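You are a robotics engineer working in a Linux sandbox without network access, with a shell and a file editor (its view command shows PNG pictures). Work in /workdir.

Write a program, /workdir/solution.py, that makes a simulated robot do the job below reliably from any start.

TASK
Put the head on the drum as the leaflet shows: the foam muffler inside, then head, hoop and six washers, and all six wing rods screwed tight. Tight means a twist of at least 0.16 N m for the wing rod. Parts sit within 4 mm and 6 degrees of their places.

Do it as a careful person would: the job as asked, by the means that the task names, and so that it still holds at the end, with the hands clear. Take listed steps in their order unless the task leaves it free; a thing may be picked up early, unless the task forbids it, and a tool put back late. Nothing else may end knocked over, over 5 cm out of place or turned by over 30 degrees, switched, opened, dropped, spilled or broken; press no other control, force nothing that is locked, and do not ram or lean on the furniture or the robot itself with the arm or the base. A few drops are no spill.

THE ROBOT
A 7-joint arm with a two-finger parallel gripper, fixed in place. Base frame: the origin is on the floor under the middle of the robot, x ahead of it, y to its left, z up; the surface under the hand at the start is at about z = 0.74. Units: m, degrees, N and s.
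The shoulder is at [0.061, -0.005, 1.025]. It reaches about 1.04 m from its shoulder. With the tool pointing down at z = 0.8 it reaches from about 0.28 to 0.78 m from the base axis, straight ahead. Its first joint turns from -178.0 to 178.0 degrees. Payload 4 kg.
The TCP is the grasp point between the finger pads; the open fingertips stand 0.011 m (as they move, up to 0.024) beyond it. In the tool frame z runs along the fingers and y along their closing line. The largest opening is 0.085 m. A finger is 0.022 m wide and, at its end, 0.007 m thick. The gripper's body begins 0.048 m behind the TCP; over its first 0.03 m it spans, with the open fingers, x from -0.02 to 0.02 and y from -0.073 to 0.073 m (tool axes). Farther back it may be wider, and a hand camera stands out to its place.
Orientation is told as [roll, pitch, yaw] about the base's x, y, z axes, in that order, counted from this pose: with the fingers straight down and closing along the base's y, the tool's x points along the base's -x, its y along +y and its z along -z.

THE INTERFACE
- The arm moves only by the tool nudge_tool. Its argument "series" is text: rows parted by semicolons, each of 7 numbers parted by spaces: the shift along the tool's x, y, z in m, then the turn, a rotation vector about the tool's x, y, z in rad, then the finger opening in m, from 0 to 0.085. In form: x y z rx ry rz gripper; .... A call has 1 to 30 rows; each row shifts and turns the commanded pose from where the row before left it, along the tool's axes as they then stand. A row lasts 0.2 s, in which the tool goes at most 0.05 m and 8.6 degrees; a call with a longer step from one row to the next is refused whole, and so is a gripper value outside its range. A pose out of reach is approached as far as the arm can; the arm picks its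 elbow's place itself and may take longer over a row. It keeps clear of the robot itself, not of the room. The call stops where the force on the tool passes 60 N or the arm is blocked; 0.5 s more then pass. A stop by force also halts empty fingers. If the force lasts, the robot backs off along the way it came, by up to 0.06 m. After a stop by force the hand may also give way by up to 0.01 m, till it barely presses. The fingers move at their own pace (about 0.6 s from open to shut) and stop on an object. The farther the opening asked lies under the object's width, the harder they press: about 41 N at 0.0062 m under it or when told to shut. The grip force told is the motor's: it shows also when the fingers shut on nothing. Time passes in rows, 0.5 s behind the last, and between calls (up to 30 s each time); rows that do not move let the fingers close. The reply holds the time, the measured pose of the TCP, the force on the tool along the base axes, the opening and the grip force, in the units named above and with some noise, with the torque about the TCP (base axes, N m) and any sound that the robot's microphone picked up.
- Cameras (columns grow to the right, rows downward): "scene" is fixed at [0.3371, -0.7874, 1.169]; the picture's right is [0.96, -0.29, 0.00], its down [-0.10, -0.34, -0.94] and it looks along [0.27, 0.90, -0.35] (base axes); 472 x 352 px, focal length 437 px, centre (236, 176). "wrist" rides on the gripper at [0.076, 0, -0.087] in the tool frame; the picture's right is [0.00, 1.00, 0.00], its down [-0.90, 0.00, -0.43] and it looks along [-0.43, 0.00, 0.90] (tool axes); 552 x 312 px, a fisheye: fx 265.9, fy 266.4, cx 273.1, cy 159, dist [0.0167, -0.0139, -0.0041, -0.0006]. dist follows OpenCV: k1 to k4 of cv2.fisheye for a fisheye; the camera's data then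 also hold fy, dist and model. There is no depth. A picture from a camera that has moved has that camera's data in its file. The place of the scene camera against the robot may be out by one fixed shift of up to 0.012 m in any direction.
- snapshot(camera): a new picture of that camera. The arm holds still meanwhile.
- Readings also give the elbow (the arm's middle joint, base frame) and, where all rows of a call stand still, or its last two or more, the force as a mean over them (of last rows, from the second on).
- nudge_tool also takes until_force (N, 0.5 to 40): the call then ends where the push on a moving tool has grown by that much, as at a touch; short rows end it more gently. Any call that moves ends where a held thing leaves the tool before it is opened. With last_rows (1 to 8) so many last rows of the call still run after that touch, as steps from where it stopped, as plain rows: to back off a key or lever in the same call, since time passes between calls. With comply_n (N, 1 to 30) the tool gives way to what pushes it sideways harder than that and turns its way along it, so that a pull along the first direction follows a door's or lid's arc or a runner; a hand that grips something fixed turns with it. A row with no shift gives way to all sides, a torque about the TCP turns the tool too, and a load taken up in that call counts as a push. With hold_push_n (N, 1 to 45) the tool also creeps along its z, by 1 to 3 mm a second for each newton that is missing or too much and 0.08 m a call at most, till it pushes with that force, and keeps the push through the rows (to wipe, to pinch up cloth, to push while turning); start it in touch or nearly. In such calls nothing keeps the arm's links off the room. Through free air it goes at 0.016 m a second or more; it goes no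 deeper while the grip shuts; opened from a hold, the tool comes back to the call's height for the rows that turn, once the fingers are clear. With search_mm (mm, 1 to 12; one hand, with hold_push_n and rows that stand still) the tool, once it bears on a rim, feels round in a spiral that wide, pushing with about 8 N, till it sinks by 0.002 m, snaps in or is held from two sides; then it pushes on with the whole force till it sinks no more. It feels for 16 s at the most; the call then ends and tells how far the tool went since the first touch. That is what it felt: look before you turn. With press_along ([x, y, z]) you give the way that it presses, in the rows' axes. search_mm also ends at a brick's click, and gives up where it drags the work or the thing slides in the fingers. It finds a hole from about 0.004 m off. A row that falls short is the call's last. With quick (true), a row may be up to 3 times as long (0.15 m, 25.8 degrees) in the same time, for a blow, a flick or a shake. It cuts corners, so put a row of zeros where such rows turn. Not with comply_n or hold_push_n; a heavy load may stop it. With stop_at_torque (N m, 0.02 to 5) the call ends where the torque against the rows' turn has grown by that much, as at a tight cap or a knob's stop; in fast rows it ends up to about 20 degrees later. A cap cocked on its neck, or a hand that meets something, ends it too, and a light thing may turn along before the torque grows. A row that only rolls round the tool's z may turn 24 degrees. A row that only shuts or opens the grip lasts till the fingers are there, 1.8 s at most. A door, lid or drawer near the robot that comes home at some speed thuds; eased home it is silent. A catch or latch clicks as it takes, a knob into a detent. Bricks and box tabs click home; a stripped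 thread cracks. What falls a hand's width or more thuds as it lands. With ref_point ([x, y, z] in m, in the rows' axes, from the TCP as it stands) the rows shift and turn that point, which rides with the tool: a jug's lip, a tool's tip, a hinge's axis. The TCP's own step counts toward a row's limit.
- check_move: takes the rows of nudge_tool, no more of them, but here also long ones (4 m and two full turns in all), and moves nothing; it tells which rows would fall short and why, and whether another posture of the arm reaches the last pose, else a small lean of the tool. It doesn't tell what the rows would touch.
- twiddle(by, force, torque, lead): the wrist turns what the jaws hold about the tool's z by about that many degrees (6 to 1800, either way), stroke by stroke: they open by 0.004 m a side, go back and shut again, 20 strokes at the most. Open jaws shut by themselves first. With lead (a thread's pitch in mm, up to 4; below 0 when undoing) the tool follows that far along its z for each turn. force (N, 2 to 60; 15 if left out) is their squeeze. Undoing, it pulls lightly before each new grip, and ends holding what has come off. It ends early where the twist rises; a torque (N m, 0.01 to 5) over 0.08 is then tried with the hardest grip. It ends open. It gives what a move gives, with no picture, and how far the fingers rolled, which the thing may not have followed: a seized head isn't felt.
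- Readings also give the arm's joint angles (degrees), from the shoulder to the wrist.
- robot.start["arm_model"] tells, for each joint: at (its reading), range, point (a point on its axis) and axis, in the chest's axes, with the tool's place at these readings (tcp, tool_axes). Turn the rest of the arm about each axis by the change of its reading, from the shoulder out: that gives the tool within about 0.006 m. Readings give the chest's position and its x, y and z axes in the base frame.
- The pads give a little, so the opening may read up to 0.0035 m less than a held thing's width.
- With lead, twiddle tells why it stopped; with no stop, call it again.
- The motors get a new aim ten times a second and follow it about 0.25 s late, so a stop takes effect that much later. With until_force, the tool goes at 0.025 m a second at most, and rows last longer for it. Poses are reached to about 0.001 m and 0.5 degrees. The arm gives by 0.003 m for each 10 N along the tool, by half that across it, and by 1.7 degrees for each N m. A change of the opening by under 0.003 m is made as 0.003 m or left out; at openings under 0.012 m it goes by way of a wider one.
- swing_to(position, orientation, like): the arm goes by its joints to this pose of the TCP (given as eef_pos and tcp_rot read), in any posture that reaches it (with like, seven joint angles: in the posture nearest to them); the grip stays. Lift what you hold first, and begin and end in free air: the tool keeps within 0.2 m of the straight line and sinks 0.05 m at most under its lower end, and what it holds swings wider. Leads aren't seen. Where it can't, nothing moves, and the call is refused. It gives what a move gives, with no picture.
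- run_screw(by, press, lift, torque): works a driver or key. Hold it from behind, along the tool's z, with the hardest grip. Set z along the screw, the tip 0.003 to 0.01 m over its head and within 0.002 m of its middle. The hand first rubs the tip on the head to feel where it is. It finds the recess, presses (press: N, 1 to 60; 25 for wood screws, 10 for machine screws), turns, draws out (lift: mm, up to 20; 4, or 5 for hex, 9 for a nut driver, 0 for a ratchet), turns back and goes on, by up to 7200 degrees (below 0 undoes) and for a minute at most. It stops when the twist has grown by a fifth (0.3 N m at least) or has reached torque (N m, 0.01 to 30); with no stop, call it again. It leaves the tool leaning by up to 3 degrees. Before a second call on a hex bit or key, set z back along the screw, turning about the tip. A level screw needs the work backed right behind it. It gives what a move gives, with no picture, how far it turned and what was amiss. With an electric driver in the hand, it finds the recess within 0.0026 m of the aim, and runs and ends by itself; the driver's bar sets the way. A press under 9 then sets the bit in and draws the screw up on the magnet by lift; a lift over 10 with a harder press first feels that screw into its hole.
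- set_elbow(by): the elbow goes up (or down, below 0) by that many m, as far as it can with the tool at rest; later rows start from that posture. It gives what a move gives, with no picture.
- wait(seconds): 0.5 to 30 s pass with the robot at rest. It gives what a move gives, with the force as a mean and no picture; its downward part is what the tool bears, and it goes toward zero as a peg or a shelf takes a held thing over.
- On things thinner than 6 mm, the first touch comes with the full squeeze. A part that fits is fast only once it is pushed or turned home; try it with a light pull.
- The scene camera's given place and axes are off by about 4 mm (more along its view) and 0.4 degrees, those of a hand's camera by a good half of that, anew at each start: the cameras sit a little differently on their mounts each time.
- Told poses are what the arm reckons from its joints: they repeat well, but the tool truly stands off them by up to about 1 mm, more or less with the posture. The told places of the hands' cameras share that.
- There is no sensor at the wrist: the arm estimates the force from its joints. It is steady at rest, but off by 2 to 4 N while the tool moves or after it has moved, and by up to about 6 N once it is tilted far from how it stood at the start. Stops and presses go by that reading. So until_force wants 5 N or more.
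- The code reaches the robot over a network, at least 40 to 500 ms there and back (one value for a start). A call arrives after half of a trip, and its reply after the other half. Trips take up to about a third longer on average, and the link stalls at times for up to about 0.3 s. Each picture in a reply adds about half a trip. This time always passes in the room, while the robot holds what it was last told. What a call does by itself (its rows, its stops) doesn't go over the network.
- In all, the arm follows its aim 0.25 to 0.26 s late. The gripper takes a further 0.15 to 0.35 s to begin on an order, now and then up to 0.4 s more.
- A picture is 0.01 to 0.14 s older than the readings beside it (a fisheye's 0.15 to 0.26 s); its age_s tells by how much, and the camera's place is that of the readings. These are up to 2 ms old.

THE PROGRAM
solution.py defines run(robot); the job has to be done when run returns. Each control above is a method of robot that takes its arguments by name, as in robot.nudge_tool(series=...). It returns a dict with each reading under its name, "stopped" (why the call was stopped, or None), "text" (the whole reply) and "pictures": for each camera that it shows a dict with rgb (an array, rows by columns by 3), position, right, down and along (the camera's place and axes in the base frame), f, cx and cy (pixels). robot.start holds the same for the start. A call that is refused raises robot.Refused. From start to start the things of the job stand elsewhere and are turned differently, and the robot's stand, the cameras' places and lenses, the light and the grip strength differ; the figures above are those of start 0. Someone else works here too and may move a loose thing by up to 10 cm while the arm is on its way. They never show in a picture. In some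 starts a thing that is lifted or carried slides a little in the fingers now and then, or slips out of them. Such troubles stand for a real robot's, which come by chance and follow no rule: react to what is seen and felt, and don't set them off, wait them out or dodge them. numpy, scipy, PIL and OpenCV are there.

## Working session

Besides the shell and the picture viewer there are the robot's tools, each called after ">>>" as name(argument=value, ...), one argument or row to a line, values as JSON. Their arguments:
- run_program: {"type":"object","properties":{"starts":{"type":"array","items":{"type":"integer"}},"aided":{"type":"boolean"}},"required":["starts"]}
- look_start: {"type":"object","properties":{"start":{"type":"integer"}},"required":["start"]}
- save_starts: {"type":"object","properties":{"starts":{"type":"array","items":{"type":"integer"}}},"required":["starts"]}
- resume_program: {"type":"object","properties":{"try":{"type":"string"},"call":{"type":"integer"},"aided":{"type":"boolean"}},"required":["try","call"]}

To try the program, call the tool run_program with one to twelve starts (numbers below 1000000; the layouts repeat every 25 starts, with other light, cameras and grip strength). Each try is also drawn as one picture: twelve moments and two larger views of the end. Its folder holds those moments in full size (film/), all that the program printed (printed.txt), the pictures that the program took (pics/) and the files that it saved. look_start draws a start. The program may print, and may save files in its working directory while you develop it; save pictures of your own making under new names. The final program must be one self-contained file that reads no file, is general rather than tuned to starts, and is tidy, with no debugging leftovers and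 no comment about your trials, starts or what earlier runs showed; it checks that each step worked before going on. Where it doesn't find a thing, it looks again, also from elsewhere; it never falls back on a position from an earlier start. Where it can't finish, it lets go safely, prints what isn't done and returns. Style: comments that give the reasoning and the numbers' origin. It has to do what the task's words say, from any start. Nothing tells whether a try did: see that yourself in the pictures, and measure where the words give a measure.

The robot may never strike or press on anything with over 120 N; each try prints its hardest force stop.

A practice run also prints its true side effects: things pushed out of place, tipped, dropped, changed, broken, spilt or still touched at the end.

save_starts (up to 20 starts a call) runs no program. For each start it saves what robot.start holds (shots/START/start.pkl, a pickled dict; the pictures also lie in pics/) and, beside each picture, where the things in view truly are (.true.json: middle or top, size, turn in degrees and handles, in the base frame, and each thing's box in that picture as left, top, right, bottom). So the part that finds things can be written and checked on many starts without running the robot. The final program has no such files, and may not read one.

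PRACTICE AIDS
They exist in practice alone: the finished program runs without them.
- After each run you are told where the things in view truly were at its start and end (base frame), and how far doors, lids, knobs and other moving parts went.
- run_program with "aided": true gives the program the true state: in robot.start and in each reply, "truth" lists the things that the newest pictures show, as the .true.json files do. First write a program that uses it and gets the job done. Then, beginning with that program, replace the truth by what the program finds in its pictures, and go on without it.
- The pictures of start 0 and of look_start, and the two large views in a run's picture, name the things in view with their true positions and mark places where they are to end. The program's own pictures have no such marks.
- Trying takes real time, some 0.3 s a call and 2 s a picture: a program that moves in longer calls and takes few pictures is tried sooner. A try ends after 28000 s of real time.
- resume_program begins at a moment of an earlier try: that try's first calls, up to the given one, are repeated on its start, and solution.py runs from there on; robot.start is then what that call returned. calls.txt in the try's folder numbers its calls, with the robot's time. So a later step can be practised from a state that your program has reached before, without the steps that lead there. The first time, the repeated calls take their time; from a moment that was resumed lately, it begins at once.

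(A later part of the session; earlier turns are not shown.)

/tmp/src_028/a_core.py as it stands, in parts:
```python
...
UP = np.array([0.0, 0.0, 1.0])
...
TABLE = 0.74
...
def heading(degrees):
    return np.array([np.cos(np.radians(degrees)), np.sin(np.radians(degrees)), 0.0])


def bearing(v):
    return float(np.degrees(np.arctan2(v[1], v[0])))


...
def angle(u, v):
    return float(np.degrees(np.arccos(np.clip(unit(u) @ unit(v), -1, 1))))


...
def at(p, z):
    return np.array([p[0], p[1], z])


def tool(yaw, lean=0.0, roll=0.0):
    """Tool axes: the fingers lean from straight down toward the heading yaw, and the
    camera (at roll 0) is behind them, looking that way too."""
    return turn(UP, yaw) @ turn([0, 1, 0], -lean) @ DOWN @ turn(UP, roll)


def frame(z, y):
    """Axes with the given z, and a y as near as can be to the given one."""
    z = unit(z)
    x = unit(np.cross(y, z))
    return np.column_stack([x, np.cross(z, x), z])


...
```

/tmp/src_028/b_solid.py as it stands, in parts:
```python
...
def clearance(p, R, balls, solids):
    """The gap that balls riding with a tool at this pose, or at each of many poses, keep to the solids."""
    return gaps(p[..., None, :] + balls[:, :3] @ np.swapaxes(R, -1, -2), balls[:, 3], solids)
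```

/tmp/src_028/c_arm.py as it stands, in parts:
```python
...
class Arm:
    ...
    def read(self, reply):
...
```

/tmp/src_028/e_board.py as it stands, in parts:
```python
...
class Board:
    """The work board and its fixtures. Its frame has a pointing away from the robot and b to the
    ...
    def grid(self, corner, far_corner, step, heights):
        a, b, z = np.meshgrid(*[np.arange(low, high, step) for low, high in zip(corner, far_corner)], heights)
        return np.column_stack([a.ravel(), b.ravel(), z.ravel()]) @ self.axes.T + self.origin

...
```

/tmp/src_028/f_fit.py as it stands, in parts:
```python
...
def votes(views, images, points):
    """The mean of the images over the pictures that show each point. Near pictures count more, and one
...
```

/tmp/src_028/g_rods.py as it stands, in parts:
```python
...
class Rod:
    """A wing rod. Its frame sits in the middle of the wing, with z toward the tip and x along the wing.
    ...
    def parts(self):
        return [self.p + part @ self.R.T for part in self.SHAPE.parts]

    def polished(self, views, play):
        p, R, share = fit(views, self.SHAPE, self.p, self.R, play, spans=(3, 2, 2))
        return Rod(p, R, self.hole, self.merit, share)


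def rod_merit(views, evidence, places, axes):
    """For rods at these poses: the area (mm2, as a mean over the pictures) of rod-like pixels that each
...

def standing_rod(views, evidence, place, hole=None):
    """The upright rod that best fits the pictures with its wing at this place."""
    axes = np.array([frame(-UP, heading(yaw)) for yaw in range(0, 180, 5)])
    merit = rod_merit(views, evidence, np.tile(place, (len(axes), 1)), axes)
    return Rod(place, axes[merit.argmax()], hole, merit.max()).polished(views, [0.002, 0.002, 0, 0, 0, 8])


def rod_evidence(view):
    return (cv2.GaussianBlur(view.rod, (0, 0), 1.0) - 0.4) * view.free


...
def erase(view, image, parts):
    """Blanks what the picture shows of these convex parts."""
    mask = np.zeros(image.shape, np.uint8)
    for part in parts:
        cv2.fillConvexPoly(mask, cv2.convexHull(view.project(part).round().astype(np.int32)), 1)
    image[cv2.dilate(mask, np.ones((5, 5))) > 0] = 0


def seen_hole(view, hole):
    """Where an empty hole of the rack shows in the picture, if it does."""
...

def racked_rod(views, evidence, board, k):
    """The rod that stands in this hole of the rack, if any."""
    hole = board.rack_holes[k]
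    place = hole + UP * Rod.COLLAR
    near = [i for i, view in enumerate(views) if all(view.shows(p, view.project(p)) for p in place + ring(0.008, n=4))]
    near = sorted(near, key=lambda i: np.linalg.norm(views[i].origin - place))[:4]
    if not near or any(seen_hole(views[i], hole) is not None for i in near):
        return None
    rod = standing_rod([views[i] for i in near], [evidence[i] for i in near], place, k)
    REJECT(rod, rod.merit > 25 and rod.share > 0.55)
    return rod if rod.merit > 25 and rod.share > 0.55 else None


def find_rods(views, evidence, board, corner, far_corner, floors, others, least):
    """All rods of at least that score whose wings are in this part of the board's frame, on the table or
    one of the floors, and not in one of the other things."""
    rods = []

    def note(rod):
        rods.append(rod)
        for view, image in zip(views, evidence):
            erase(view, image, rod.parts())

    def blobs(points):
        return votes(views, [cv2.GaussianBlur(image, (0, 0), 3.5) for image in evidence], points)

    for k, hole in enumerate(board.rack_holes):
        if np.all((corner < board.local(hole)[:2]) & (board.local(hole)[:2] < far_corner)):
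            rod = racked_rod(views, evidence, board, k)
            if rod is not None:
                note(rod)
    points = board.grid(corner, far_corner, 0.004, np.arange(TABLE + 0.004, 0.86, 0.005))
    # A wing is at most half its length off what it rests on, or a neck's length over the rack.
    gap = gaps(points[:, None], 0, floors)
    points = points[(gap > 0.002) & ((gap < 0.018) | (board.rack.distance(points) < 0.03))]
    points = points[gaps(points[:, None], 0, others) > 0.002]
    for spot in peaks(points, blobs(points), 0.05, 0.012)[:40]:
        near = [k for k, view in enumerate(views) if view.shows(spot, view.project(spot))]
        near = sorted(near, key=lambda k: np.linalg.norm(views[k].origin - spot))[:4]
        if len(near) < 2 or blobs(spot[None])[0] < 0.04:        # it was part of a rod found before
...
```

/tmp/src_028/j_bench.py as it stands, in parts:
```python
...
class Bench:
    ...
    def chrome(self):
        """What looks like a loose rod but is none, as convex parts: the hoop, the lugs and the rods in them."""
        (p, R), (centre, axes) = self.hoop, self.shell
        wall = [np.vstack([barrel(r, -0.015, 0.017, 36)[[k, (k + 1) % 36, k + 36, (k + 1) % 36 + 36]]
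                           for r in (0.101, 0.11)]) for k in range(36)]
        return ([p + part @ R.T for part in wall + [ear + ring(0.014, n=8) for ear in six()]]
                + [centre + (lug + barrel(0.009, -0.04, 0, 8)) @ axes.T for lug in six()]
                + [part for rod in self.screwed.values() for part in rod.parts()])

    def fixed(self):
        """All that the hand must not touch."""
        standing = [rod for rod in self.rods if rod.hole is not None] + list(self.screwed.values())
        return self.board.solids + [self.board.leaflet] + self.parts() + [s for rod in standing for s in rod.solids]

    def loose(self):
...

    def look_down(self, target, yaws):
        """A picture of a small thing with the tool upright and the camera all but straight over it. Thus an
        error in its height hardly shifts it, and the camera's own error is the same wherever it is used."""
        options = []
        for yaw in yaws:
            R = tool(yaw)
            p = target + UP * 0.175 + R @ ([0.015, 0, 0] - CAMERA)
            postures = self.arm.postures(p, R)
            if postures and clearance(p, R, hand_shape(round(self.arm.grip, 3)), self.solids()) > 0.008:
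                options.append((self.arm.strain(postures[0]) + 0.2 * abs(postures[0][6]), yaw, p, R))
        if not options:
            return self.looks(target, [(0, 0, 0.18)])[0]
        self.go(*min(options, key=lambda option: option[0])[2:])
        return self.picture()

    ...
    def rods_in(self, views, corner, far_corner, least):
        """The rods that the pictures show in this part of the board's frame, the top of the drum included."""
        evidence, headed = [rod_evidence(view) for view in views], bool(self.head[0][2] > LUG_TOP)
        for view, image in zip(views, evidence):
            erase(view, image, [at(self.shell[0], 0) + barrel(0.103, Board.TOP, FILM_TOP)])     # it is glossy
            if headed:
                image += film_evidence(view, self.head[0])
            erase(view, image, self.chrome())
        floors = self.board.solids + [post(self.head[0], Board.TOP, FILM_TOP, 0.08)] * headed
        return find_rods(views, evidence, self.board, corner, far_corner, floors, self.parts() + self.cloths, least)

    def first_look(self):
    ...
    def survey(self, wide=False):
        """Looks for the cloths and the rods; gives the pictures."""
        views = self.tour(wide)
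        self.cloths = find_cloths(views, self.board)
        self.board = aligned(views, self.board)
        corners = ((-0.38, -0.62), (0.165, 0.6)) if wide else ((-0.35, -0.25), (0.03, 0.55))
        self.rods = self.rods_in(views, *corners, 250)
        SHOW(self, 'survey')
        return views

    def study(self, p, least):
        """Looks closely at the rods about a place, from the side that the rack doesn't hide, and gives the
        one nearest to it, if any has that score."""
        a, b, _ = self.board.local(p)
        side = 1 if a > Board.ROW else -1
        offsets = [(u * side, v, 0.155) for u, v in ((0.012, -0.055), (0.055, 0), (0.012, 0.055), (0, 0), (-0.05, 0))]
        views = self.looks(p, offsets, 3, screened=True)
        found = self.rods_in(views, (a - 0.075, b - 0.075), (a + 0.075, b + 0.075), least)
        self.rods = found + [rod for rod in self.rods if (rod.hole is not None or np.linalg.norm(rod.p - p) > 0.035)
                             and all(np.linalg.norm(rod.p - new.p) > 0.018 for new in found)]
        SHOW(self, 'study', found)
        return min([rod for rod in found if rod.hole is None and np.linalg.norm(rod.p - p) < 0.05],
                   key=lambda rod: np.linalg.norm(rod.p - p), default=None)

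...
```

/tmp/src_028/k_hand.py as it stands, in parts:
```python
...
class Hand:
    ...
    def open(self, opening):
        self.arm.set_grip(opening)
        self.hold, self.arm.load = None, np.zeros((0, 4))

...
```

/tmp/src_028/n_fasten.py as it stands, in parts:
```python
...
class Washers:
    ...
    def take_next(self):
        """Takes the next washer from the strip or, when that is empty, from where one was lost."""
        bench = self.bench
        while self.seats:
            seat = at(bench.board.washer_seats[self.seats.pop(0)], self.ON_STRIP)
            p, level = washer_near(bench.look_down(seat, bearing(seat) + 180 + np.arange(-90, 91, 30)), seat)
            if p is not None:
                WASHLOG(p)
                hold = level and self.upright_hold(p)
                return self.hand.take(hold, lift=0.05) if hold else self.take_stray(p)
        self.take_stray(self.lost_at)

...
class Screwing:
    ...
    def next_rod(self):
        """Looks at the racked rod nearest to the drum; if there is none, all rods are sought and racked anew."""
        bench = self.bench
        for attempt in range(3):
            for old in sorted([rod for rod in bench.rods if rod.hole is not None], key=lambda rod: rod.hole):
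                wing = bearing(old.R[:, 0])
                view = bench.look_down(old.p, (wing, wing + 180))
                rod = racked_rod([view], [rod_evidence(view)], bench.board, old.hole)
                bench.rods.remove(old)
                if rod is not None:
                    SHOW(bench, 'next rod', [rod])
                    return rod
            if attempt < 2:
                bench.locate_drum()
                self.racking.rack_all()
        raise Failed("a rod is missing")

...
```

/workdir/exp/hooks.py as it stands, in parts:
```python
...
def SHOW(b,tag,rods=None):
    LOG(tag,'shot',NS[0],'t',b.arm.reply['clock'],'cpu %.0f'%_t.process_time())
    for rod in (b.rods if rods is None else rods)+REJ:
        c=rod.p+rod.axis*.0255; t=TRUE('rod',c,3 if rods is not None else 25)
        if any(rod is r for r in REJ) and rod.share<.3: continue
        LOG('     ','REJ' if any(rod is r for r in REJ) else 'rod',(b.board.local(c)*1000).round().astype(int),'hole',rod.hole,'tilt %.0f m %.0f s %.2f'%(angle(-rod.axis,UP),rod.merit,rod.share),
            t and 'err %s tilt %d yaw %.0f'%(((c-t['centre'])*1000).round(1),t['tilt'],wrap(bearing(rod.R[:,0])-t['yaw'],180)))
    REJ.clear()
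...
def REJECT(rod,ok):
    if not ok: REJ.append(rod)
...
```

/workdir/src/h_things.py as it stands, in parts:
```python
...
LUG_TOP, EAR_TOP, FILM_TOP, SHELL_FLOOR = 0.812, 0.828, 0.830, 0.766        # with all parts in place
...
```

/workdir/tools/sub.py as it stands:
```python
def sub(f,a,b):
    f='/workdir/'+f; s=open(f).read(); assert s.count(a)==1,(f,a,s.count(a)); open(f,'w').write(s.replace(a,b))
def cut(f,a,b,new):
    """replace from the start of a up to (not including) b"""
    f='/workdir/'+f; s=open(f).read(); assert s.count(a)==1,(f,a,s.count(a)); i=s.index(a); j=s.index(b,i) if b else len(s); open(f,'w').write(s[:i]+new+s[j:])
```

```bash
cd /workdir && grep -h -A1 "next rod" runs/02[348]*/log.txt | grep " rod \[" | sed -E 's/.*hole ([0-9]).* m ([0-9]+) s ([0-9.]+).*/\3 \2 \1/' | sort | head -8
cat > /tmp/e.py <<'E'
exec(open('/workdir/tools/sub.py').read())
cut('src/g_rods.py','def standing_rod(','def rod_evidence(','''def settled(rod, views, solids):
    """Pictures tell a rod's slope only to 3 degrees, which is 3 mm at its tip. But one that lies flat rests on its
    wing and its collar: then it slopes up by 6 degrees, and the wing's middle is 4.2 mm over the floor."""
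    R = frame(heading(bearing(rod.axis)) + UP * np.tan(np.radians(6)), UP)
    for floor in (TABLE, Board.TOP, Board.RACK_TOP, FILM_TOP):
        p = at(rod.p, floor + 0.0042)
        if abs(rod.p[2] - p[2]) < 0.005 and angle(rod.axis, R[:, 2]) < 7 and abs(rod.R[2, 0]) < 0.2 \\
                and abs(clearance(p, R, Rod.BALLS, solids)) < 0.001:
            flat = Rod(p, R, None, rod.merit).polished(views, [0.002, 0.002, 0, 0, 0, 5])
            return flat if flat.share > rod.share - 0.1 else rod
    return rod


''')
cut('src/g_rods.py','def racked_rod(','def find_rods(','''def racked_rod(view, board, k):
    """The rod that a picture from above shows in this hole of the rack, if any."""
    hole, axes = board.rack_holes[k], np.array([frame(-UP, heading(yaw)) for yaw in range(0, 180, 5)])
    place = hole + UP * Rod.COLLAR
    merit = rod_merit([view], [rod_evidence(view)], np.tile(place, (len(axes), 1)), axes)
    rod = Rod(place, axes[merit.argmax()], k, merit.max()).polished([view], [0.002, 0.002, 0, 0, 0, 8])
    REJECT(rod, rod.merit > 25 and rod.share > 0.55)
    return rod if rod.merit > 25 and rod.share > 0.55 and seen_hole(view, hole) is None else None


''')
cut('src/g_rods.py','''    """All rods of at least''','''    points = board.grid(''','''    """All loose rods of at least that score whose wings are in this part of the board's frame, on the table or
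    one of the floors, and not in one of the other things."""
    def blobs(points):
        return votes(views, [cv2.GaussianBlur(image, (0, 0), 3.5) for image in evidence], points)

    rods = []
''')
sub('src/g_rods.py','''            note(rod)
    return rods''','''            rods.append(settled(rod, [views[k] for k in near], floors))
            for view, image in zip(views, evidence):
                erase(view, image, rods[-1].parts())
    return rods''')
sub('src/j_bench.py','''the hoop, the lugs and the rods in them."""''','''the hoop, the lugs and the standing rods."""''')
sub('src/j_bench.py','''[part for rod in self.screwed.values() for part in rod.parts()])
''','''[part for rod in self.standing() for part in rod.parts()])

    def racked(self):
        return sorted([rod for rod in self.rods if rod.hole is not None], key=lambda rod: rod.hole)

    def standing(self):
        return self.racked() + list(self.screwed.values())
''')
sub('src/j_bench.py','''        standing = [rod for rod in self.rods if rod.hole is not None] + list(self.screwed.values())
        return self.board.solids + [self.board.leaflet] + self.parts() + [s for rod in standing for s in rod.solids]
''','''        rods = [solid for rod in self.standing() for solid in rod.solids]
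        return self.board.solids + [self.board.leaflet] + self.parts() + rods
''')
sub('src/j_bench.py','''        """The rods that the pictures show in this part''','''        """The loose rods that the pictures show in this part''')
sub('src/j_bench.py','''        return find_rods(views, evidence, self.board, corner, far_corner, floors, self.parts() + self.cloths, least)
''','''        others = self.parts() + self.cloths + [solid for rod in self.racked() for solid in rod.solids]
        return find_rods(views, evidence, self.board, corner, far_corner, floors, others, least)

    def check_hole(self, k, yaws=None):
        """Looks down on hole k of the rack, and notes and gives the rod in it, if any."""
        place = self.board.rack_holes[k] + UP * Rod.COLLAR
        rod = racked_rod(self.look_down(place, yaws), self.board, k)
        self.rods = [other for other in self.rods if other.hole != k] + [rod] * (rod is not None)
        SHOW(self, 'hole %d' % k, [rod] * (rod is not None))
        return rod
''')
sub('src/j_bench.py','''        corners = ((-0.38, -0.62), (0.165, 0.6)) if wide else ((-0.35, -0.25), (0.03, 0.55))
        self.rods = self.rods_in(views, *corners, 250)
''','''        filled = [k for k, hole in enumerate(self.board.rack_holes) if all(seen_hole(v, hole) is None for v in views)]
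        racked = [rod for rod in map(self.check_hole, filled) if rod is not None]
        corners = ((-0.38, -0.62), (0.165, 0.6)) if wide else ((-0.35, -0.25), (0.03, 0.55))
        self.rods = racked
        self.rods = racked + self.rods_in(views, *corners, 250)
''')
sub('src/j_bench.py','''        racked = [rod for rod in map(self.check_hole, filled) if rod is not None]
        corners = ((-0.38, -0.62), (0.165, 0.6)) if wide else ((-0.35, -0.25), (0.03, 0.55))
        self.rods = racked
        self.rods = racked + self.rods_in(views, *corners, 250)
''','''        self.rods = [rod for rod in map(self.check_hole, filled) if rod is not None]
        corners = ((-0.38, -0.62), (0.165, 0.6)) if wide else ((-0.35, -0.25), (0.03, 0.55))
        self.rods += self.rods_in(views, *corners, 250)
''')
sub('src/j_bench.py','''        self.rods = found + [rod for rod in self.rods if (rod.hole is not None or np.linalg.norm(rod.p - p) > 0.035)
                             and all(np.linalg.norm(rod.p - new.p) > 0.018 for new in found)]
''','''        self.rods = found + [rod for rod in self.rods if rod.hole is not None or np.linalg.norm(rod.p - p) > 0.035
                             and all(np.linalg.norm(rod.p - new.p) > 0.018 for new in found)]
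''')
sub('src/j_bench.py','''[rod for rod in found if rod.hole is None and np.linalg.norm(rod.p - p) < 0.05]''','''[rod for rod in found if np.linalg.norm(rod.p - p) < 0.05]''')
sub('src/j_bench.py','''    def look_down(self, target, yaws):''','''    def look_down(self, target, yaws=None):''')
sub('src/j_bench.py','''        for yaw in yaws:
            R = tool(yaw)
            p = target + UP * 0.175''','''        for yaw in yaws or bearing(target) + np.arange(90, 271, 30):
            R = tool(yaw)
            p = target + UP * 0.175''')
sub('src/n_fasten.py','bench.look_down(seat, bearing(seat) + 180 + np.arange(-90, 91, 30))','bench.look_down(seat)')
cut('src/n_fasten.py','''            for old in sorted([rod for rod in bench.rods''','''            if attempt < 2:''','''            for old in bench.racked():
                rod = bench.check_hole(old.hole, [bearing(old.R[:, 0]), bearing(-old.R[:, 0])])
                if rod is not None:
                    bench.rods.remove(rod)
                    return rod
''')
E
cat tools/sub.py; python3 /tmp/e.py; grep -n "look_down" src/*.py
```

```text
0.61 105 5
0.68 129 5
0.69 83 3
0.71 118 5
0.72 135 4
0.74 120 2
0.74 97 4
0.75 101 1
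def sub(f,a,b):
    f='/workdir/'+f; s=open(f).read(); assert s.count(a)==1,(f,a,s.count(a)); open(f,'w').write(s.replace(a,b))
def cut(f,a,b,new):
    """replace from the start of a up to (not including) b"""
    f='/workdir/'+f; s=open(f).read(); assert s.count(a)==1,(f,a,s.count(a)); i=s.index(a); j=s.index(b,i) if b else len(s); open(f,'w').write(s[:i]+new+s[j:])
src/j_bench.py:129:    def look_down(self, target, yaws=None):
src/j_bench.py:149:        return self.look_down(lug, [yaws[other_way]])
src/j_bench.py:225:        rod = racked_rod(self.look_down(place, yaws), self.board, k)
src/n_fasten.py:81:            p, level = washer_near(bench.look_down(seat), seat)
```

```bash
cd /workdir; wc -l src/*.py exp/*.py; cat src/l_rack.py
```

```text
   187 src/a_core.py
   101 src/b_solid.py
   218 src/c_arm.py
   157 src/d_view.py
    60 src/e_board.py
   149 src/f_fit.py
   149 src/g_rods.py
   214 src/h_things.py
   190 src/i_plan.py
   333 src/j_bench.py
   126 src/k_hand.py
   127 src/l_rack.py
   242 src/m_parts.py
   300 src/n_fasten.py
    33 src/o_run.py
    46 exp/base.py
    63 exp/dev.py
    19 exp/e1.py
    33 exp/e10.py
     5 exp/e11.py
    37 exp/e12.py
    19 exp/e13.py
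    22 exp/e14.py
    26 exp/e2.py
    20 exp/e3.py
    17 exp/e4.py
    19 exp/e5.py
    25 exp/e6.py
    13 exp/e7.py
    28 exp/e8.py
    13 exp/e9.py
     1 exp/full.py
    88 exp/hooks.py
    64 exp/j1.py
    24 exp/k1.py
    34 exp/k2.py
     7 exp/r1.py
  3209 total


# ---------------------------------------------------------------------------- standing the rods in the rack

class Racking:
    """The rods lie about, but can be screwed in only when held from above. So each is taken with the tool
    leaning toward its tip, turned upright and stood in the rack. One that lies badly for that is first
    laid down elsewhere."""
    DEPTH = 0.016       # how far into its hole a rod is put before it is let slide home

    def __init__(self, hand):
        self.hand, self.bench, self.arm = hand, hand.bench, hand.arm

    def hole_poses(self, holes):
        """Poses of a rod put into these holes, each with a cost: far holes are a last resort, and rods
        that still lie by a hole would be harder to get at."""
        bench, poses = self.bench, []
        for k in holes:
            hole = bench.board.rack_holes[k]
            cost = 30 * (not self.arm.reaches(hole + UP * 0.09, tool(bearing(hole) + 180)))
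            cost += sum(12 for rod in bench.rods if rod.hole is None and np.linalg.norm((rod.p - hole)[:2]) < 0.06)
            poses += [(cost, hole + UP * (Rod.TIP - self.DEPTH), frame(-UP, heading(yaw)))
                      for yaw in range(0, 360, 15)]
        return poses

    def table_poses(self, rod):
        """Poses of the rod laid on free table with its tip pointing away from the robot."""
        poses, flat = [], at(rod.axis, 0) + 1e-6
        level = turn_onto(rod.axis, 0.8 * unit(flat) + 0.2 * rod.axis) @ rod.R
        for cost, p in self.bench.free_places(0.06):
            for yaw in (-60, -35, 35, 60):
                R = turn(UP, bearing(p) + yaw - bearing(level[:, 2])) @ level
                low = clearance(p, R, Rod.BALLS, [])
                poses.append((cost + 30 * np.linalg.norm(p - rod.p), p + UP * (0.003 - low), R))
        return poses

    def plan(self, rod, force):
        """A hold on the rod, the hole to put it in (None for the table) and its pose there; or None. Only
        with `force` may the fingers push other rods aside."""
        bench, arm = self.bench, self.arm
        rods, bench.rods = bench.rods, [other for other in bench.rods if other is not rod]
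        fixed, loose = bench.fixed(), bench.loose()
        holes = [k for k in range(6) if all(other.hole != k for other in rods)]
        ways = (((ENDS, FLATS), True, self.hole_poses(holes), 0.003),
                ((ENDS, FLATS, SHANK, LENGTH), False, self.table_poses(rod), -0.001))
        bench.rods = rods
        for faces, upright, poses, least_gap in ways:
            for hold in islice(small_holds(rod, faces, fixed, loose, arm, upright), 8):
                k = None if hold.crowded and not force else best_placing(hold, poses, fixed + loose, arm, least_gap)
                if k is not None:
                    return hold, holes[k // 24] if upright else None, poses[k][1:]
        return None

    def stand(self, k, pose):
        """Brings the held rod over hole k, looks at its tip and the hole, and puts it in. The camera can't
        tell how far off the tip is, so that way is felt out. False if the hole isn't found."""
        arm, bench, hold = self.arm, self.bench, self.hand.hold
        p, R = hold.tool_pose(*pose)
        bench.go(p + UP * (self.DEPTH + 0.008), R)
        view = bench.picture()
        rod = Rod(*hold.thing_pose(arm.p, arm.R))
        place, axes, share = fit([view], Rod.STEM_SHAPE, rod.p, rod.R, [0.0007] * 3 + [3] * 3, (8, 5, 3, 2, 2))
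        tip = Rod(place, axes).tip if share > 0.4 else rod.tip
        hole = bench.board.rack_holes[k]
        seen, _, clear = fit([view], HOLE, hole, np.eye(3), [0.001] * 3 + [0] * 3, (5, 3, 2))
        miss = at((seen if clear > 0.6 else hole) - tip, 0)
        LOG('   hover share %.2f tip moved %s hole %.2f moved %s miss %s' % (share, (tip - rod.tip).round(4), clear, (seen - hole).round(4), miss.round(4)))
        TRUE_ROD(bench, hold)
        ahead = unit(at(hole - view.origin, 0))
        offsets = [(x * ahead + y * np.cross(UP, ahead)) / 1000 for x, y in
                   ((0, 0), (-2, 0), (2, 0), (-4, 0), (4, 0), (1, 2), (1, -2), (-1, 2), (-1, -2), (-6, 0), (6, 0))]
        return self.hand.feel_in(at(arm.p + miss, p[2]), R, offsets, self.DEPTH + 0.004, self.DEPTH / 2)

    def move(self, rod, hold, k, pose):
        hand, bench = self.hand, self.bench
        PLAN(rod, hold, k, pose)
        bench.rods.remove(rod)
        try:
            hand.take(hold)
        except Mishap:
            bench.rods.append(rod)
            raise
        if k is not None and self.stand(k, pose):
            hand.let_go(hold.opening)
            bench.rods.append(Rod(pose[0] - UP * (Rod.TIP - Rod.COLLAR - self.DEPTH), pose[1], k))
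            return
        if k is not None:
            self.arm.shift(UP * 0.03)
            poses = self.table_poses(rod)
            k = best_placing(hold, poses, bench.solids(), self.arm, -0.001)
            if k is None:
                raise Mishap("there is no room to lay a rod down")
            pose = poses[k][1:]
        hand.lay_down(pose)
        bench.rods.append(Rod(*pose))

    def run(self, force):
        """Racks the loose rods that can be got at, those nearest to the rack first, while it is empty."""
        bench, passed = self.bench, []
        for _ in range(16):
            waiting = [rod for rod in bench.rods if rod.hole is None
                       and all(np.linalg.norm(rod.p - p) > 0.015 for p in passed)]
            if not waiting:
                return
            rod = min(waiting, key=lambda rod: bench.board.rack.distance(rod.p))
            with self.hand.mending():
                rod = bench.study(rod.p + 0.012 * rod.axis, 300 if force else 375)
                plan = rod and self.plan(rod, force)
                if plan:
                    self.move(rod, *plan)
                elif rod:
                    LOG('no plan', bench.board.local(rod.p))
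                    passed.append(rod.p)
            if self.hand.lost_at is not None:
                bench.rods.append(Rod(at(self.hand.lost_at, Board.TOP), np.eye(3)))      # to be looked for there

    def rack_all(self):
        """Goes on till pictures show a rod in the rack for each lug that has none."""
        bench = self.bench
        for _ in range(4):
            for force in (False, False, True):
                self.run(force)
            bench.survey()
            if len(bench.rods) + len(bench.screwed) < 6:
                bench.survey(wide=True)
            if sum(rod.hole is not None for rod in bench.rods) + len(bench.screwed) >= 6:
                return
```

```bash
cd /workdir; cat src/j_bench.py src/k_hand.py
```

```text
# ---------------------------------------------------------------------------- looking about

class Bench:
    """What is known of the things on the table, and the ways to look at them."""

    def __init__(self, robot):
        self.robot, self.arm = robot, Arm(robot)
        self.mount = np.zeros(6)
        self.gain = colour_gain(robot.start["pictures"]["wrist"]["rgb"])
        self.board = self.shell = self.head = self.hoop = self.muffler = None
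        self.rods, self.cloths = [], []
        self.washers, self.screwed = {}, {}     # on the drum, by the number of the lug

    def parts(self):
        """The drum's parts as solids, but for the rods."""
        solids = []
        if self.shell is not None:
            p, R = self.shell
            solids += [post(p, Board.TOP, 0.829, 0.1015, 0.0945),
                       post(p, Board.TOP, SHELL_FLOOR + 0.003, 0.1)]
            solids += [Box(p + R @ (lug * 0.94) - UP * 0.02, R @ turn(UP, 60 * k), [0.016, 0.008, 0.02])
                       for k, lug in enumerate(six())]
        if self.head is not None:
            p, R = self.head
            solids += [Cylinder(p - 0.013 * R[:, 2], p, 0.107)]
        if self.hoop is not None:
            p, R = self.hoop
            solids += [Cylinder(p - 0.014 * R[:, 2], p + 0.016 * R[:, 2], 0.106, 0.103)]
            solids += [Cylinder(p + R @ (ear - 0.003 * UP), p + R @ ear, 0.012) for ear in six()]
        if self.muffler is not None:
            p, R = self.muffler
            solids += [Cylinder(p - 0.0305 * R[:, 2], p + 0.0305 * R[:, 2], 0.0275)]
        return solids + [post(p, EAR_TOP, EAR_TOP + 0.009, 0.008) for p in self.washers.values()]

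    def chrome(self):
        """What looks like a loose rod but is none, as convex parts: the hoop, the lugs and the standing rods."""
        (p, R), (centre, axes) = self.hoop, self.shell
        wall = [np.vstack([barrel(r, -0.015, 0.017, 36)[[k, (k + 1) % 36, k + 36, (k + 1) % 36 + 36]]
                           for r in (0.101, 0.11)]) for k in range(36)]
        return ([p + part @ R.T for part in wall + [ear + ring(0.014, n=8) for ear in six()]]
                + [centre + (lug + barrel(0.009, -0.04, 0, 8)) @ axes.T for lug in six()]
                + [part for rod in self.standing() for part in rod.parts()])

    def racked(self):
        return sorted([rod for rod in self.rods if rod.hole is not None], key=lambda rod: rod.hole)

    def standing(self):
        return self.racked() + list(self.screwed.values())

    def fixed(self):
        """All that the hand must not touch."""
        rods = [solid for rod in self.standing() for solid in rod.solids]
        return self.board.solids + [self.board.leaflet] + self.parts() + rods

    def loose(self):
        """What takes no harm from a light touch."""
        return self.cloths + [solid for rod in self.rods if rod.hole is None for solid in rod.solids]

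    def solids(self):
        return self.fixed() + self.loose() if self.board else []

    def lugs(self):
        return self.shell[0] + six() @ self.shell[1].T

    def ears(self):
        return self.hoop[0] + six() @ self.hoop[1].T

    def free_places(self, room):
        """Places on the table before the board with that much room about them, each with a cost."""
        places = self.board.grid((-0.27, -0.3), (-0.22, 0.4), 0.04, [TABLE])
        gap = np.min([solid.distance(places + UP * 0.02) for solid in self.solids()], 0)
        return [(300 * max(0.1 - g, 0), p) for g, p in zip(gap, places) if g > room and 0.4 < np.hypot(*p[:2]) < 0.62]

    def go(self, p, R):
        self.arm.travel(p, R, self.solids())

    def picture(self, screened=False):
        """A picture from where the hand is. `screened` takes the shell and the head to hide what is behind."""
        arm = self.arm
        arm.rest()          # the picture is up to 0.26 s older than the readings
        screens = list(self.board.solids) if self.board else []
        if screened:
            screens += [post(self.shell[0], Board.TOP, 0.829, 0.1015),
                        Cylinder(self.head[0] - 0.013 * self.head[1][:, 2], self.head[0], 0.107)]
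        reply = self.robot.snapshot(camera="wrist")
        KEEP(self, reply)
        return View(reply["pictures"]["wrist"], self.mount, self.gain, (arm.p, arm.R, arm.opening), screens)

    def vantage(self, eye, target, yaws):
        """A pose of the tool that has its camera at the eye and the target clear of the fingers in the
        picture, or None. The camera is best on the far side of the tool, for the last joint's sake."""
        arm, solids, hand = self.arm, self.solids(), hand_shape(0.085)
        options = [tool(bearing(eye) + 180 + yaw, -lean) for yaw in yaws for lean in (12, 2, 24, -10, 36, -22, 48)]
        if len(yaws) > 1 and abs(arm.q[6]) < 70 and arm.aim_R[2, 2] < -0.85:
            options.insert(0, arm.aim_R)
        found = []
        for R in options:
            x, y, z = R.T @ unit(target - eye)
            p = eye - R @ CAMERA
            if 5 < np.degrees(np.arctan2(-x, z)) < 29 and abs(y) < 0.45 and clearance(p, R, hand, solids) > 0.016:
                found += [(arm.kin.awkward(q), len(found), p, R) for q in arm.postures(p, R)[:1]]
                if found and (found[-1][0] < 20 or len(found) == 4):
                    break
        return min(found)[2:] if found else None

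    def looks(self, target, offsets, most=9, screened=False, yaws=(0, 25, -25, 50, -50, 80, -80, 115, -115)):
        """Pictures of the target from these offsets in the board's axes, or from higher up or nearer to the
        robot if need be; but no two from nearly the same place."""
        views = []
        for offset in offsets:
            eye = target + self.board.axes @ offset
            eyes = [eye + UP * up - unit(at(eye, 0)) * back for up, back in
                    ((0, 0), (0.02, 0), (0, 0.03), (0.04, 0), (0.02, 0.06), (0.07, 0.03), (0.04, 0.12), (0.1, 0.2))]
            poses = (self.vantage(eye, target, yaws) for eye in eyes
                     if all(angle(eye - target, view.origin - target) > 14 for view in views))
            pose = next(filter(None, poses), None)
            if pose is not None:
                self.arm.grip = 0.085
                self.go(*pose)
                views.append(self.picture(screened))
            if len(views) == most:
                break
        if not views:
            raise Mishap("there is no place to look from")
        return views

    def look_down(self, target, yaws=None):
        """A picture of a small thing with the tool upright and the camera all but straight over it. Thus an
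        error in its height hardly shifts it, and the camera's own error is the same wherever it is used."""
        options = []
        for yaw in yaws or bearing(target) + np.arange(90, 271, 30):
            R = tool(yaw)
            p = target + UP * 0.175 + R @ ([0.015, 0, 0] - CAMERA)
            postures = self.arm.postures(p, R)
            if postures and clearance(p, R, hand_shape(round(self.arm.grip, 3)), self.solids()) > 0.008:
                options.append((self.arm.strain(postures[0]) + 0.2 * abs(postures[0][6]), yaw, p, R))
        if not options:
            return self.looks(target, [(0, 0, 0.18)])[0]
        self.go(*min(options, key=lambda option: option[0])[2:])
        return self.picture()

    def look_at_lug(self, k, height, other_way=False):
        """A picture from over lug k, always with the tool turned the same way, unless the other is asked for."""
        lug = at(self.lugs()[k], height)
        outward = bearing(lug - self.shell[0])
        yaws = sorted((outward, outward + 180), key=lambda yaw: abs(wrap(yaw - bearing(lug) - 180)))
        return self.look_down(lug, [yaws[other_way]])

    @staticmethod
    def sight(view, shape, pose, k):
        """Where lug or ear k of a part at about this pose shows, and the share of its outline that does."""
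        axes = pose[1] @ turn(UP, 60 * k)
        p, _, share = fit([view], shape, pose[0], axes, [0.003, 0.003, 0, 0, 0, 0], (6, 4, 2, 2))
        return p + 0.121 * axes[:, 0], share

    def measure_lugs(self):
        """Betters the shell's pose by close looks at two opposite lugs, while the hoop doesn't yet hide them."""
        (near, clear), (far, sharp) = [self.sight(self.look_at_lug(k, LUG_TOP), LUG, self.shell, k) for k in (3, 0)]
        LUGLOG(self, near, far, clear, sharp)
        if min(clear, sharp) > 0.5 and abs(np.linalg.norm(far - near) - 0.242) < 0.003:
            self.shell = (near + far) / 2, turn(UP, bearing(far - near))

    def find_the_board(self):
        """The board from the first picture or, failing that, from pictures all round."""
        views = [self.picture()]
        board, share = find_board(views)
        for azimuth in (0, 45, -45, 85, -85):
            if share > 0.28:
                break
            self.go(0.5 * heading(azimuth) + UP * 1.08, tool(azimuth + 180, -15))
            views.append(self.picture())
            board, share = find_board(views)
        if share <= 0.28:
            raise Failed("the work board is not in sight")
        self.set_board(board)

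    def set_board(self, board):
        """Until they are looked at, the big parts are taken to be where the board has room for them."""
        self.board = board
        self.shell = board.place(0.035, 0, LUG_TOP), board.axes
        self.hoop = board.place(0.025, -0.295, EAR_ON_BOARD), board.axes
        self.head = board.place(0.022, 0.295, FILM_ON_PEDESTAL), board.axes

    def calibrate(self):
        views = []
        for shift in (0.0, 0.03, -0.03):
            row = self.board.place(Board.ROW, -0.29 + shift, Board.STRIP_TOP)
            for yaw, offset in ((-85, (0, -0.03, 0.2)), (0, (0, 0, 0.18)), (85, (0, 0.03, 0.2))):
                views += self.looks(row, [offset], yaws=[yaw])
            result = calibrate(views, self.board)
            if result is not None:
                self.mount = result[0]
                self.set_board(result[1])
                return
        raise Failed("the washers are not in sight")

    def tour(self, wide):
        """Pictures of the table before the board and of the board about the rack or, with `wide`, of all."""
        front = (-0.52, -0.38, -0.23, -0.08, 0.07, 0.21, 0.34, 0.47) if wide else (-0.22, -0.09, 0.05, 0.2, 0.33, 0.46)
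        stops = [(-0.25, b) for b in front] + [(-0.085, b) for b in reversed(front) if wide or b > -0.1]
        stops += [(0.08, b) for b in front if wide]
        views = []
        for a, b in stops:
            with suppress(Mishap):      # the far corners may be out of reach
                views += self.looks(self.board.place(a + 0.02, b, 0.76), [(-0.02, 0, 0.25)], screened=True)
        return views

    def rods_in(self, views, corner, far_corner, least):
        """The loose rods that the pictures show in this part of the board's frame, the top of the drum included."""
        evidence, headed = [rod_evidence(view) for view in views], bool(self.head[0][2] > LUG_TOP)
        for view, image in zip(views, evidence):
            erase(view, image, [at(self.shell[0], 0) + barrel(0.103, Board.TOP, FILM_TOP)])     # it is glossy
            if headed:
                image += film_evidence(view, self.head[0])
            erase(view, image, self.chrome())
        floors = self.board.solids + [post(self.head[0], Board.TOP, FILM_TOP, 0.08)] * headed
        others = self.parts() + self.cloths + [solid for rod in self.racked() for solid in rod.solids]
        return find_rods(views, evidence, self.board, corner, far_corner, floors, others, least)

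    def check_hole(self, k, yaws=None):
        """Looks down on hole k of the rack, and notes and gives the rod in it, if any."""
        place = self.board.rack_holes[k] + UP * Rod.COLLAR
        rod = racked_rod(self.look_down(place, yaws), self.board, k)
        self.rods = [other for other in self.rods if other.hole != k] + [rod] * (rod is not None)
        SHOW(self, 'hole %d' % k, [rod] * (rod is not None))
        return rod

    def first_look(self):
        self.find_the_board()
        self.calibrate()
        self.muffler = find_muffler(self.survey(), self.board, (-0.36, -0.4), (0.0, 0.4))

    def survey(self, wide=False):
        """Looks for the cloths and the rods; gives the pictures."""
        views = self.tour(wide)
        self.cloths = find_cloths(views, self.board)
        self.board = aligned(views, self.board)
        filled = [k for k, hole in enumerate(self.board.rack_holes) if all(seen_hole(v, hole) is None for v in views)]
        self.rods = [rod for rod in map(self.check_hole, filled) if rod is not None]
        corners = ((-0.38, -0.62), (0.165, 0.6)) if wide else ((-0.35, -0.25), (0.03, 0.55))
        self.rods += self.rods_in(views, *corners, 250)
        SHOW(self, 'survey')
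        return views

    def study(self, p, least):
        """Looks closely at the rods about a place, from the side that the rack doesn't hide, and gives the
        one nearest to it, if any has that score."""
        a, b, _ = self.board.local(p)
        side = 1 if a > Board.ROW else -1
        offsets = [(u * side, v, 0.155) for u, v in ((0.012, -0.055), (0.055, 0), (0.012, 0.055), (0, 0), (-0.05, 0))]
        views = self.looks(p, offsets, 3, screened=True)
        found = self.rods_in(views, (a - 0.075, b - 0.075), (a + 0.075, b + 0.075), least)
        self.rods = found + [rod for rod in self.rods if rod.hole is not None or np.linalg.norm(rod.p - p) > 0.035
                             and all(np.linalg.norm(rod.p - new.p) > 0.018 for new in found)]
        SHOW(self, 'study', found)
        return min([rod for rod in found if np.linalg.norm(rod.p - p) < 0.05],
                   key=lambda rod: np.linalg.norm(rod.p - p), default=None)

    def over(self, p):
        return self.looks(p, [(-0.02, -0.06, 0.25), (-0.02, 0.06, 0.25), (-0.1, 0, 0.25)], 2)

    def locate(self, shape, guess):
        """Looks for the shell, the head or the hoop about the guess, then all over the board. Its pose is
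        told so that the lugs keep their numbers, and the ears get those of their lugs."""
        places = [guess] + [self.board.place(a, b, guess[2]) for a in (0.02, -0.17) for b in (0.3, 0.15, 0, -0.15, -0.3)]
        for place in sorted(places, key=lambda place: np.linalg.norm(place - guess)):
            views = self.over(place)
            pose = find_round(views, shape, place)
            if pose is not None and np.linalg.norm((pose[0] - place)[:2]) > 0.03:
                views = self.over(pose[0])
                pose = find_round(views, shape, pose[0])
            if pose is not None:
                ROUND(self, shape, pose, views)
                sixths = round(wrap(bearing(self.shell[1][:, 0]) - bearing(pose[1][:, 0])) / 60)
                return pose[0], pose[1] @ turn(UP, 60 * sixths)
        raise Failed("a part of the drum is not in sight")

    def locate_shell(self):
        self.shell = self.locate(SHELL, self.shell[0])

    def locate_drum(self):
        """Looks for the hoop on the drum anew. All that is in it has moved with it, and so has the shell if
        the move is more than the hoop's play."""
        old, was = self.hoop
        p, R = self.hoop = self.locate(DRUM, old)
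        spin = turn(UP, bearing(R[:, 0]) - bearing(was[:, 0]))

        def moved(point):
            return at(p, old[2]) + spin @ (point - old)

        self.washers = {k: moved(washer) for k, washer in self.washers.items()}
        self.screwed = {k: Rod(moved(rod.p), spin @ rod.R) for k, rod in self.screwed.items()}
        if len(self.screwed) > 1 or np.linalg.norm((self.ears() - self.lugs())[:, :2], axis=1).max() > 0.008:
            self.shell = at(p, LUG_TOP), spin @ self.shell[1]
            self.head = at(p, FILM_TOP), np.eye(3)

    def locate_washer(self, guess, known):
        """Looks closely for a washer about the guess, or else all over the table first; but for none of
        those at the known places."""
        for _ in range(4):
            if guess is None:
                views, corners = self.tour(wide=True), ((-0.38, -0.62), (0.165, 0.6))
            else:
                views = self.looks(guess, [(0, -0.08, 0.15), (-0.08, 0, 0.15), (0, 0.08, 0.15), (0.08, 0, 0.15)], 3, True)
                corners = self.board.local(guess)[:2] + [[-0.12], [0.12]]
            points = self.board.grid(*corners, 0.005, np.arange(TABLE + 0.004, 0.86, 0.004))
            washers = find_washers(views, points, self.board.solids + self.parts(),
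                                   np.vstack([self.board.washer_seats, self.ears()]))
            washer = min([washer for washer in washers if all(np.linalg.norm(washer.p - p) > 0.008 for p in known)],
                         key=lambda washer: 0 if guess is None else np.linalg.norm(washer.p - guess), default=None)
            if washer is not None and guess is not None and np.linalg.norm(washer.p - guess) < 0.03:
                STRAY(self, washer)
                return washer
            guess = washer and washer.p
        raise Failed("a washer is missing")

    def locate_muffler(self, guess):
        """Looks closely for the muffler about the guess, or else all over the table first."""
        for _ in range(4):
            if guess is None:
                pose = find_muffler(self.tour(wide=True), self.board, (-0.38, -0.6), (0.2, 0.6))
            else:
                a, b, _ = self.board.local(guess)
                views = self.looks(guess, [(0, -0.07, 0.2), (-0.07, 0, 0.2), (0, 0.07, 0.2)])
                pose = find_muffler(views, self.board, (a - 0.15, b - 0.2), (a + 0.15, b + 0.2))
                if pose is not None and np.linalg.norm(pose[0] - guess) < 0.04:
                    self.muffler = pose
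                    MUFF(self, pose)
                    return
            guess = pose and pose[0]
        raise Failed("the muffler is not in sight")


# ---------------------------------------------------------------------------- taking and putting down

class Hand:
    """Takes things, lets go of them, and gets clear after a mishap."""

    def __init__(self, bench):
        self.bench, self.arm = bench, bench.arm
        self.hold = self.lost_at = None

    def grip(self, hold):
        """Comes in along the hold's way and shuts the fingers; a mishap if they don't find the thing."""
        arm, bench = self.arm, self.bench
        arm.grip = hold.opening
        bench.go(hold.p + hold.way * 0.05, hold.R)
        arm.move(hold.p + hold.way * 0.012, step=0.015, until_force=12)
        if not arm.stopped:
            arm.refine()
            # Heights are known to a millimetre or two, so a hold that reaches to the floor feels for it.
            floor = clearance(hold.p, hold.R, hand_shape(hold.width)[TIP_CORNERS], bench.board.solids)
            feel = floor < 0.002 and hold.way[2] > 0.5
            last = [(hold.p + UP * 0.003, hold.R), (hold.p - UP * (floor + 0.004), hold.R)] if feel else [(hold.p, hold.R)]
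            arm.follow(last, step=0.002 if feel else 0.004, until_force=6 if feel else 9)
            ST(arm, 'down floor %.4f off %s' % (floor, (arm.p - hold.p).round(4)))
            if feel and arm.stopped:
                arm.shift(UP * (floor + tip_reach(hold.width) - tip_reach(hold.opening)))
        if np.linalg.norm(arm.p - hold.p) < 0.007:
            arm.set_grip(hold.squeeze)
            ST(arm, 'shut')
            if self.has(hold):
                self.hold, arm.load = hold, hold.load()
                return
        self.let_go(hold.opening, hold.way)
        raise Mishap("the fingers missed a thing")

    def has(self, hold):
        arm = self.arm
        if hold.squeeze > 0.02:     # foam yields to the opening asked, and shows only by its force
            return arm.reply["grasp_force"] > 1.5
        return arm.opening > 0.0015 and abs(arm.opening - hold.width) < hold.slack

    def take(self, hold, lift=0.07):
        """Grips a thing and lifts it."""
        arm = self.arm
        self.grip(hold)
        out = hold.p + (hold.way if hold.way[2] > 0.5 else UP) * 0.05
        arm.follow([(out, hold.R), (out + UP * (lift - 0.05), hold.R)], step=0.012)
        ST(arm, 'lifted')
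        arm.report_trouble()
        self.check()

    def check(self):
        if not self.has(self.hold):
            raise Mishap("a thing slipped from the fingers")

    def open(self, opening):
        self.arm.set_grip(opening)
        self.hold, self.arm.load = None, np.zeros((0, 4))

    def let_go(self, opening, way=UP):
        self.open(opening)
        self.arm.shift(way * 0.05, step=0.012)

    def lay_down(self, pose, opening=None):
        """Brings the held thing down to a pose, or as far as it goes, and lets go."""
        p, R = self.hold.tool_pose(*pose)
        self.bench.go(p + UP * 0.03, R)
        self.check()
        self.arm.move(p, step=0.005, until_force=6)
        self.let_go(opening or self.hold.opening)

    def feel_in(self, p, R, offsets, over, within):
        """Lowers the held thing toward a hole, from so far over the tool's place p and at each of the offsets
        in turn, till it gets within so much of that place. True if it does."""
        arm = self.arm
        for offset in offsets:
            arm.move(p + offset + UP * over, R, step=0.004)
            arm.report_trouble()
            arm.refine()
            arm.move(p + offset, step=min(0.003, over / 4), until_force=6)
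            ST(arm, 'probe %s short %.4f' % ((offset * 1000).round(1), arm.p[2] - p[2]))
            self.check()
            if arm.p[2] < p[2] + within:
                return True
            arm.move(at(arm.aim_p, p[2] + over))
        return False

    def get_clear(self):
        """Puts back what is still in the fingers, and lifts the hand."""
        arm, hold = self.arm, self.hold
        arm.rest()
        arm.rebase()
        if hold is not None and self.has(hold):
            try:
                self.bench.go(hold.p + UP * 0.06, hold.R)
                arm.move(hold.p - UP * 0.002, step=0.005, until_force=6)
            except Failed:
                arm.move(at(arm.p, TABLE), step=0.005, until_force=6)
            self.let_go(hold.opening, hold.way)
        self.open(max(arm.opening + 0.006, 0.03))
        arm.move(arm.raised(arm.p, arm.R, arm.q, 0.93)[0], step=0.02)

    def whereabouts(self, guess):
        """Where to look for the thing of the last try: at the guess, unless it was lost on the way."""
        return guess if self.lost_at is None else at(self.lost_at, 0.785)

    @contextmanager
    def mending(self):
        """Runs one try at a step, and gets clear if it ends in a mishap. If a thing was lost, it notes where."""
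        self.lost_at = None
        try:
            yield
        except Mishap as mishap:
            LOG('MISHAP', mishap, 't', self.arm.reply['clock'])
            if self.hold is not None and not self.has(self.hold):
                self.lost_at = self.hold.thing_pose(self.arm.p, self.arm.R)[0]
                DROPPED(self.bench)
            self.get_clear()

    def persist(self, step):
        """Runs a step, and begins it anew after a mishap that it doesn't mend by itself."""
        for _ in range(3):
            with self.mending():
                return step()
        raise Failed("the arm is hindered again and again")
```

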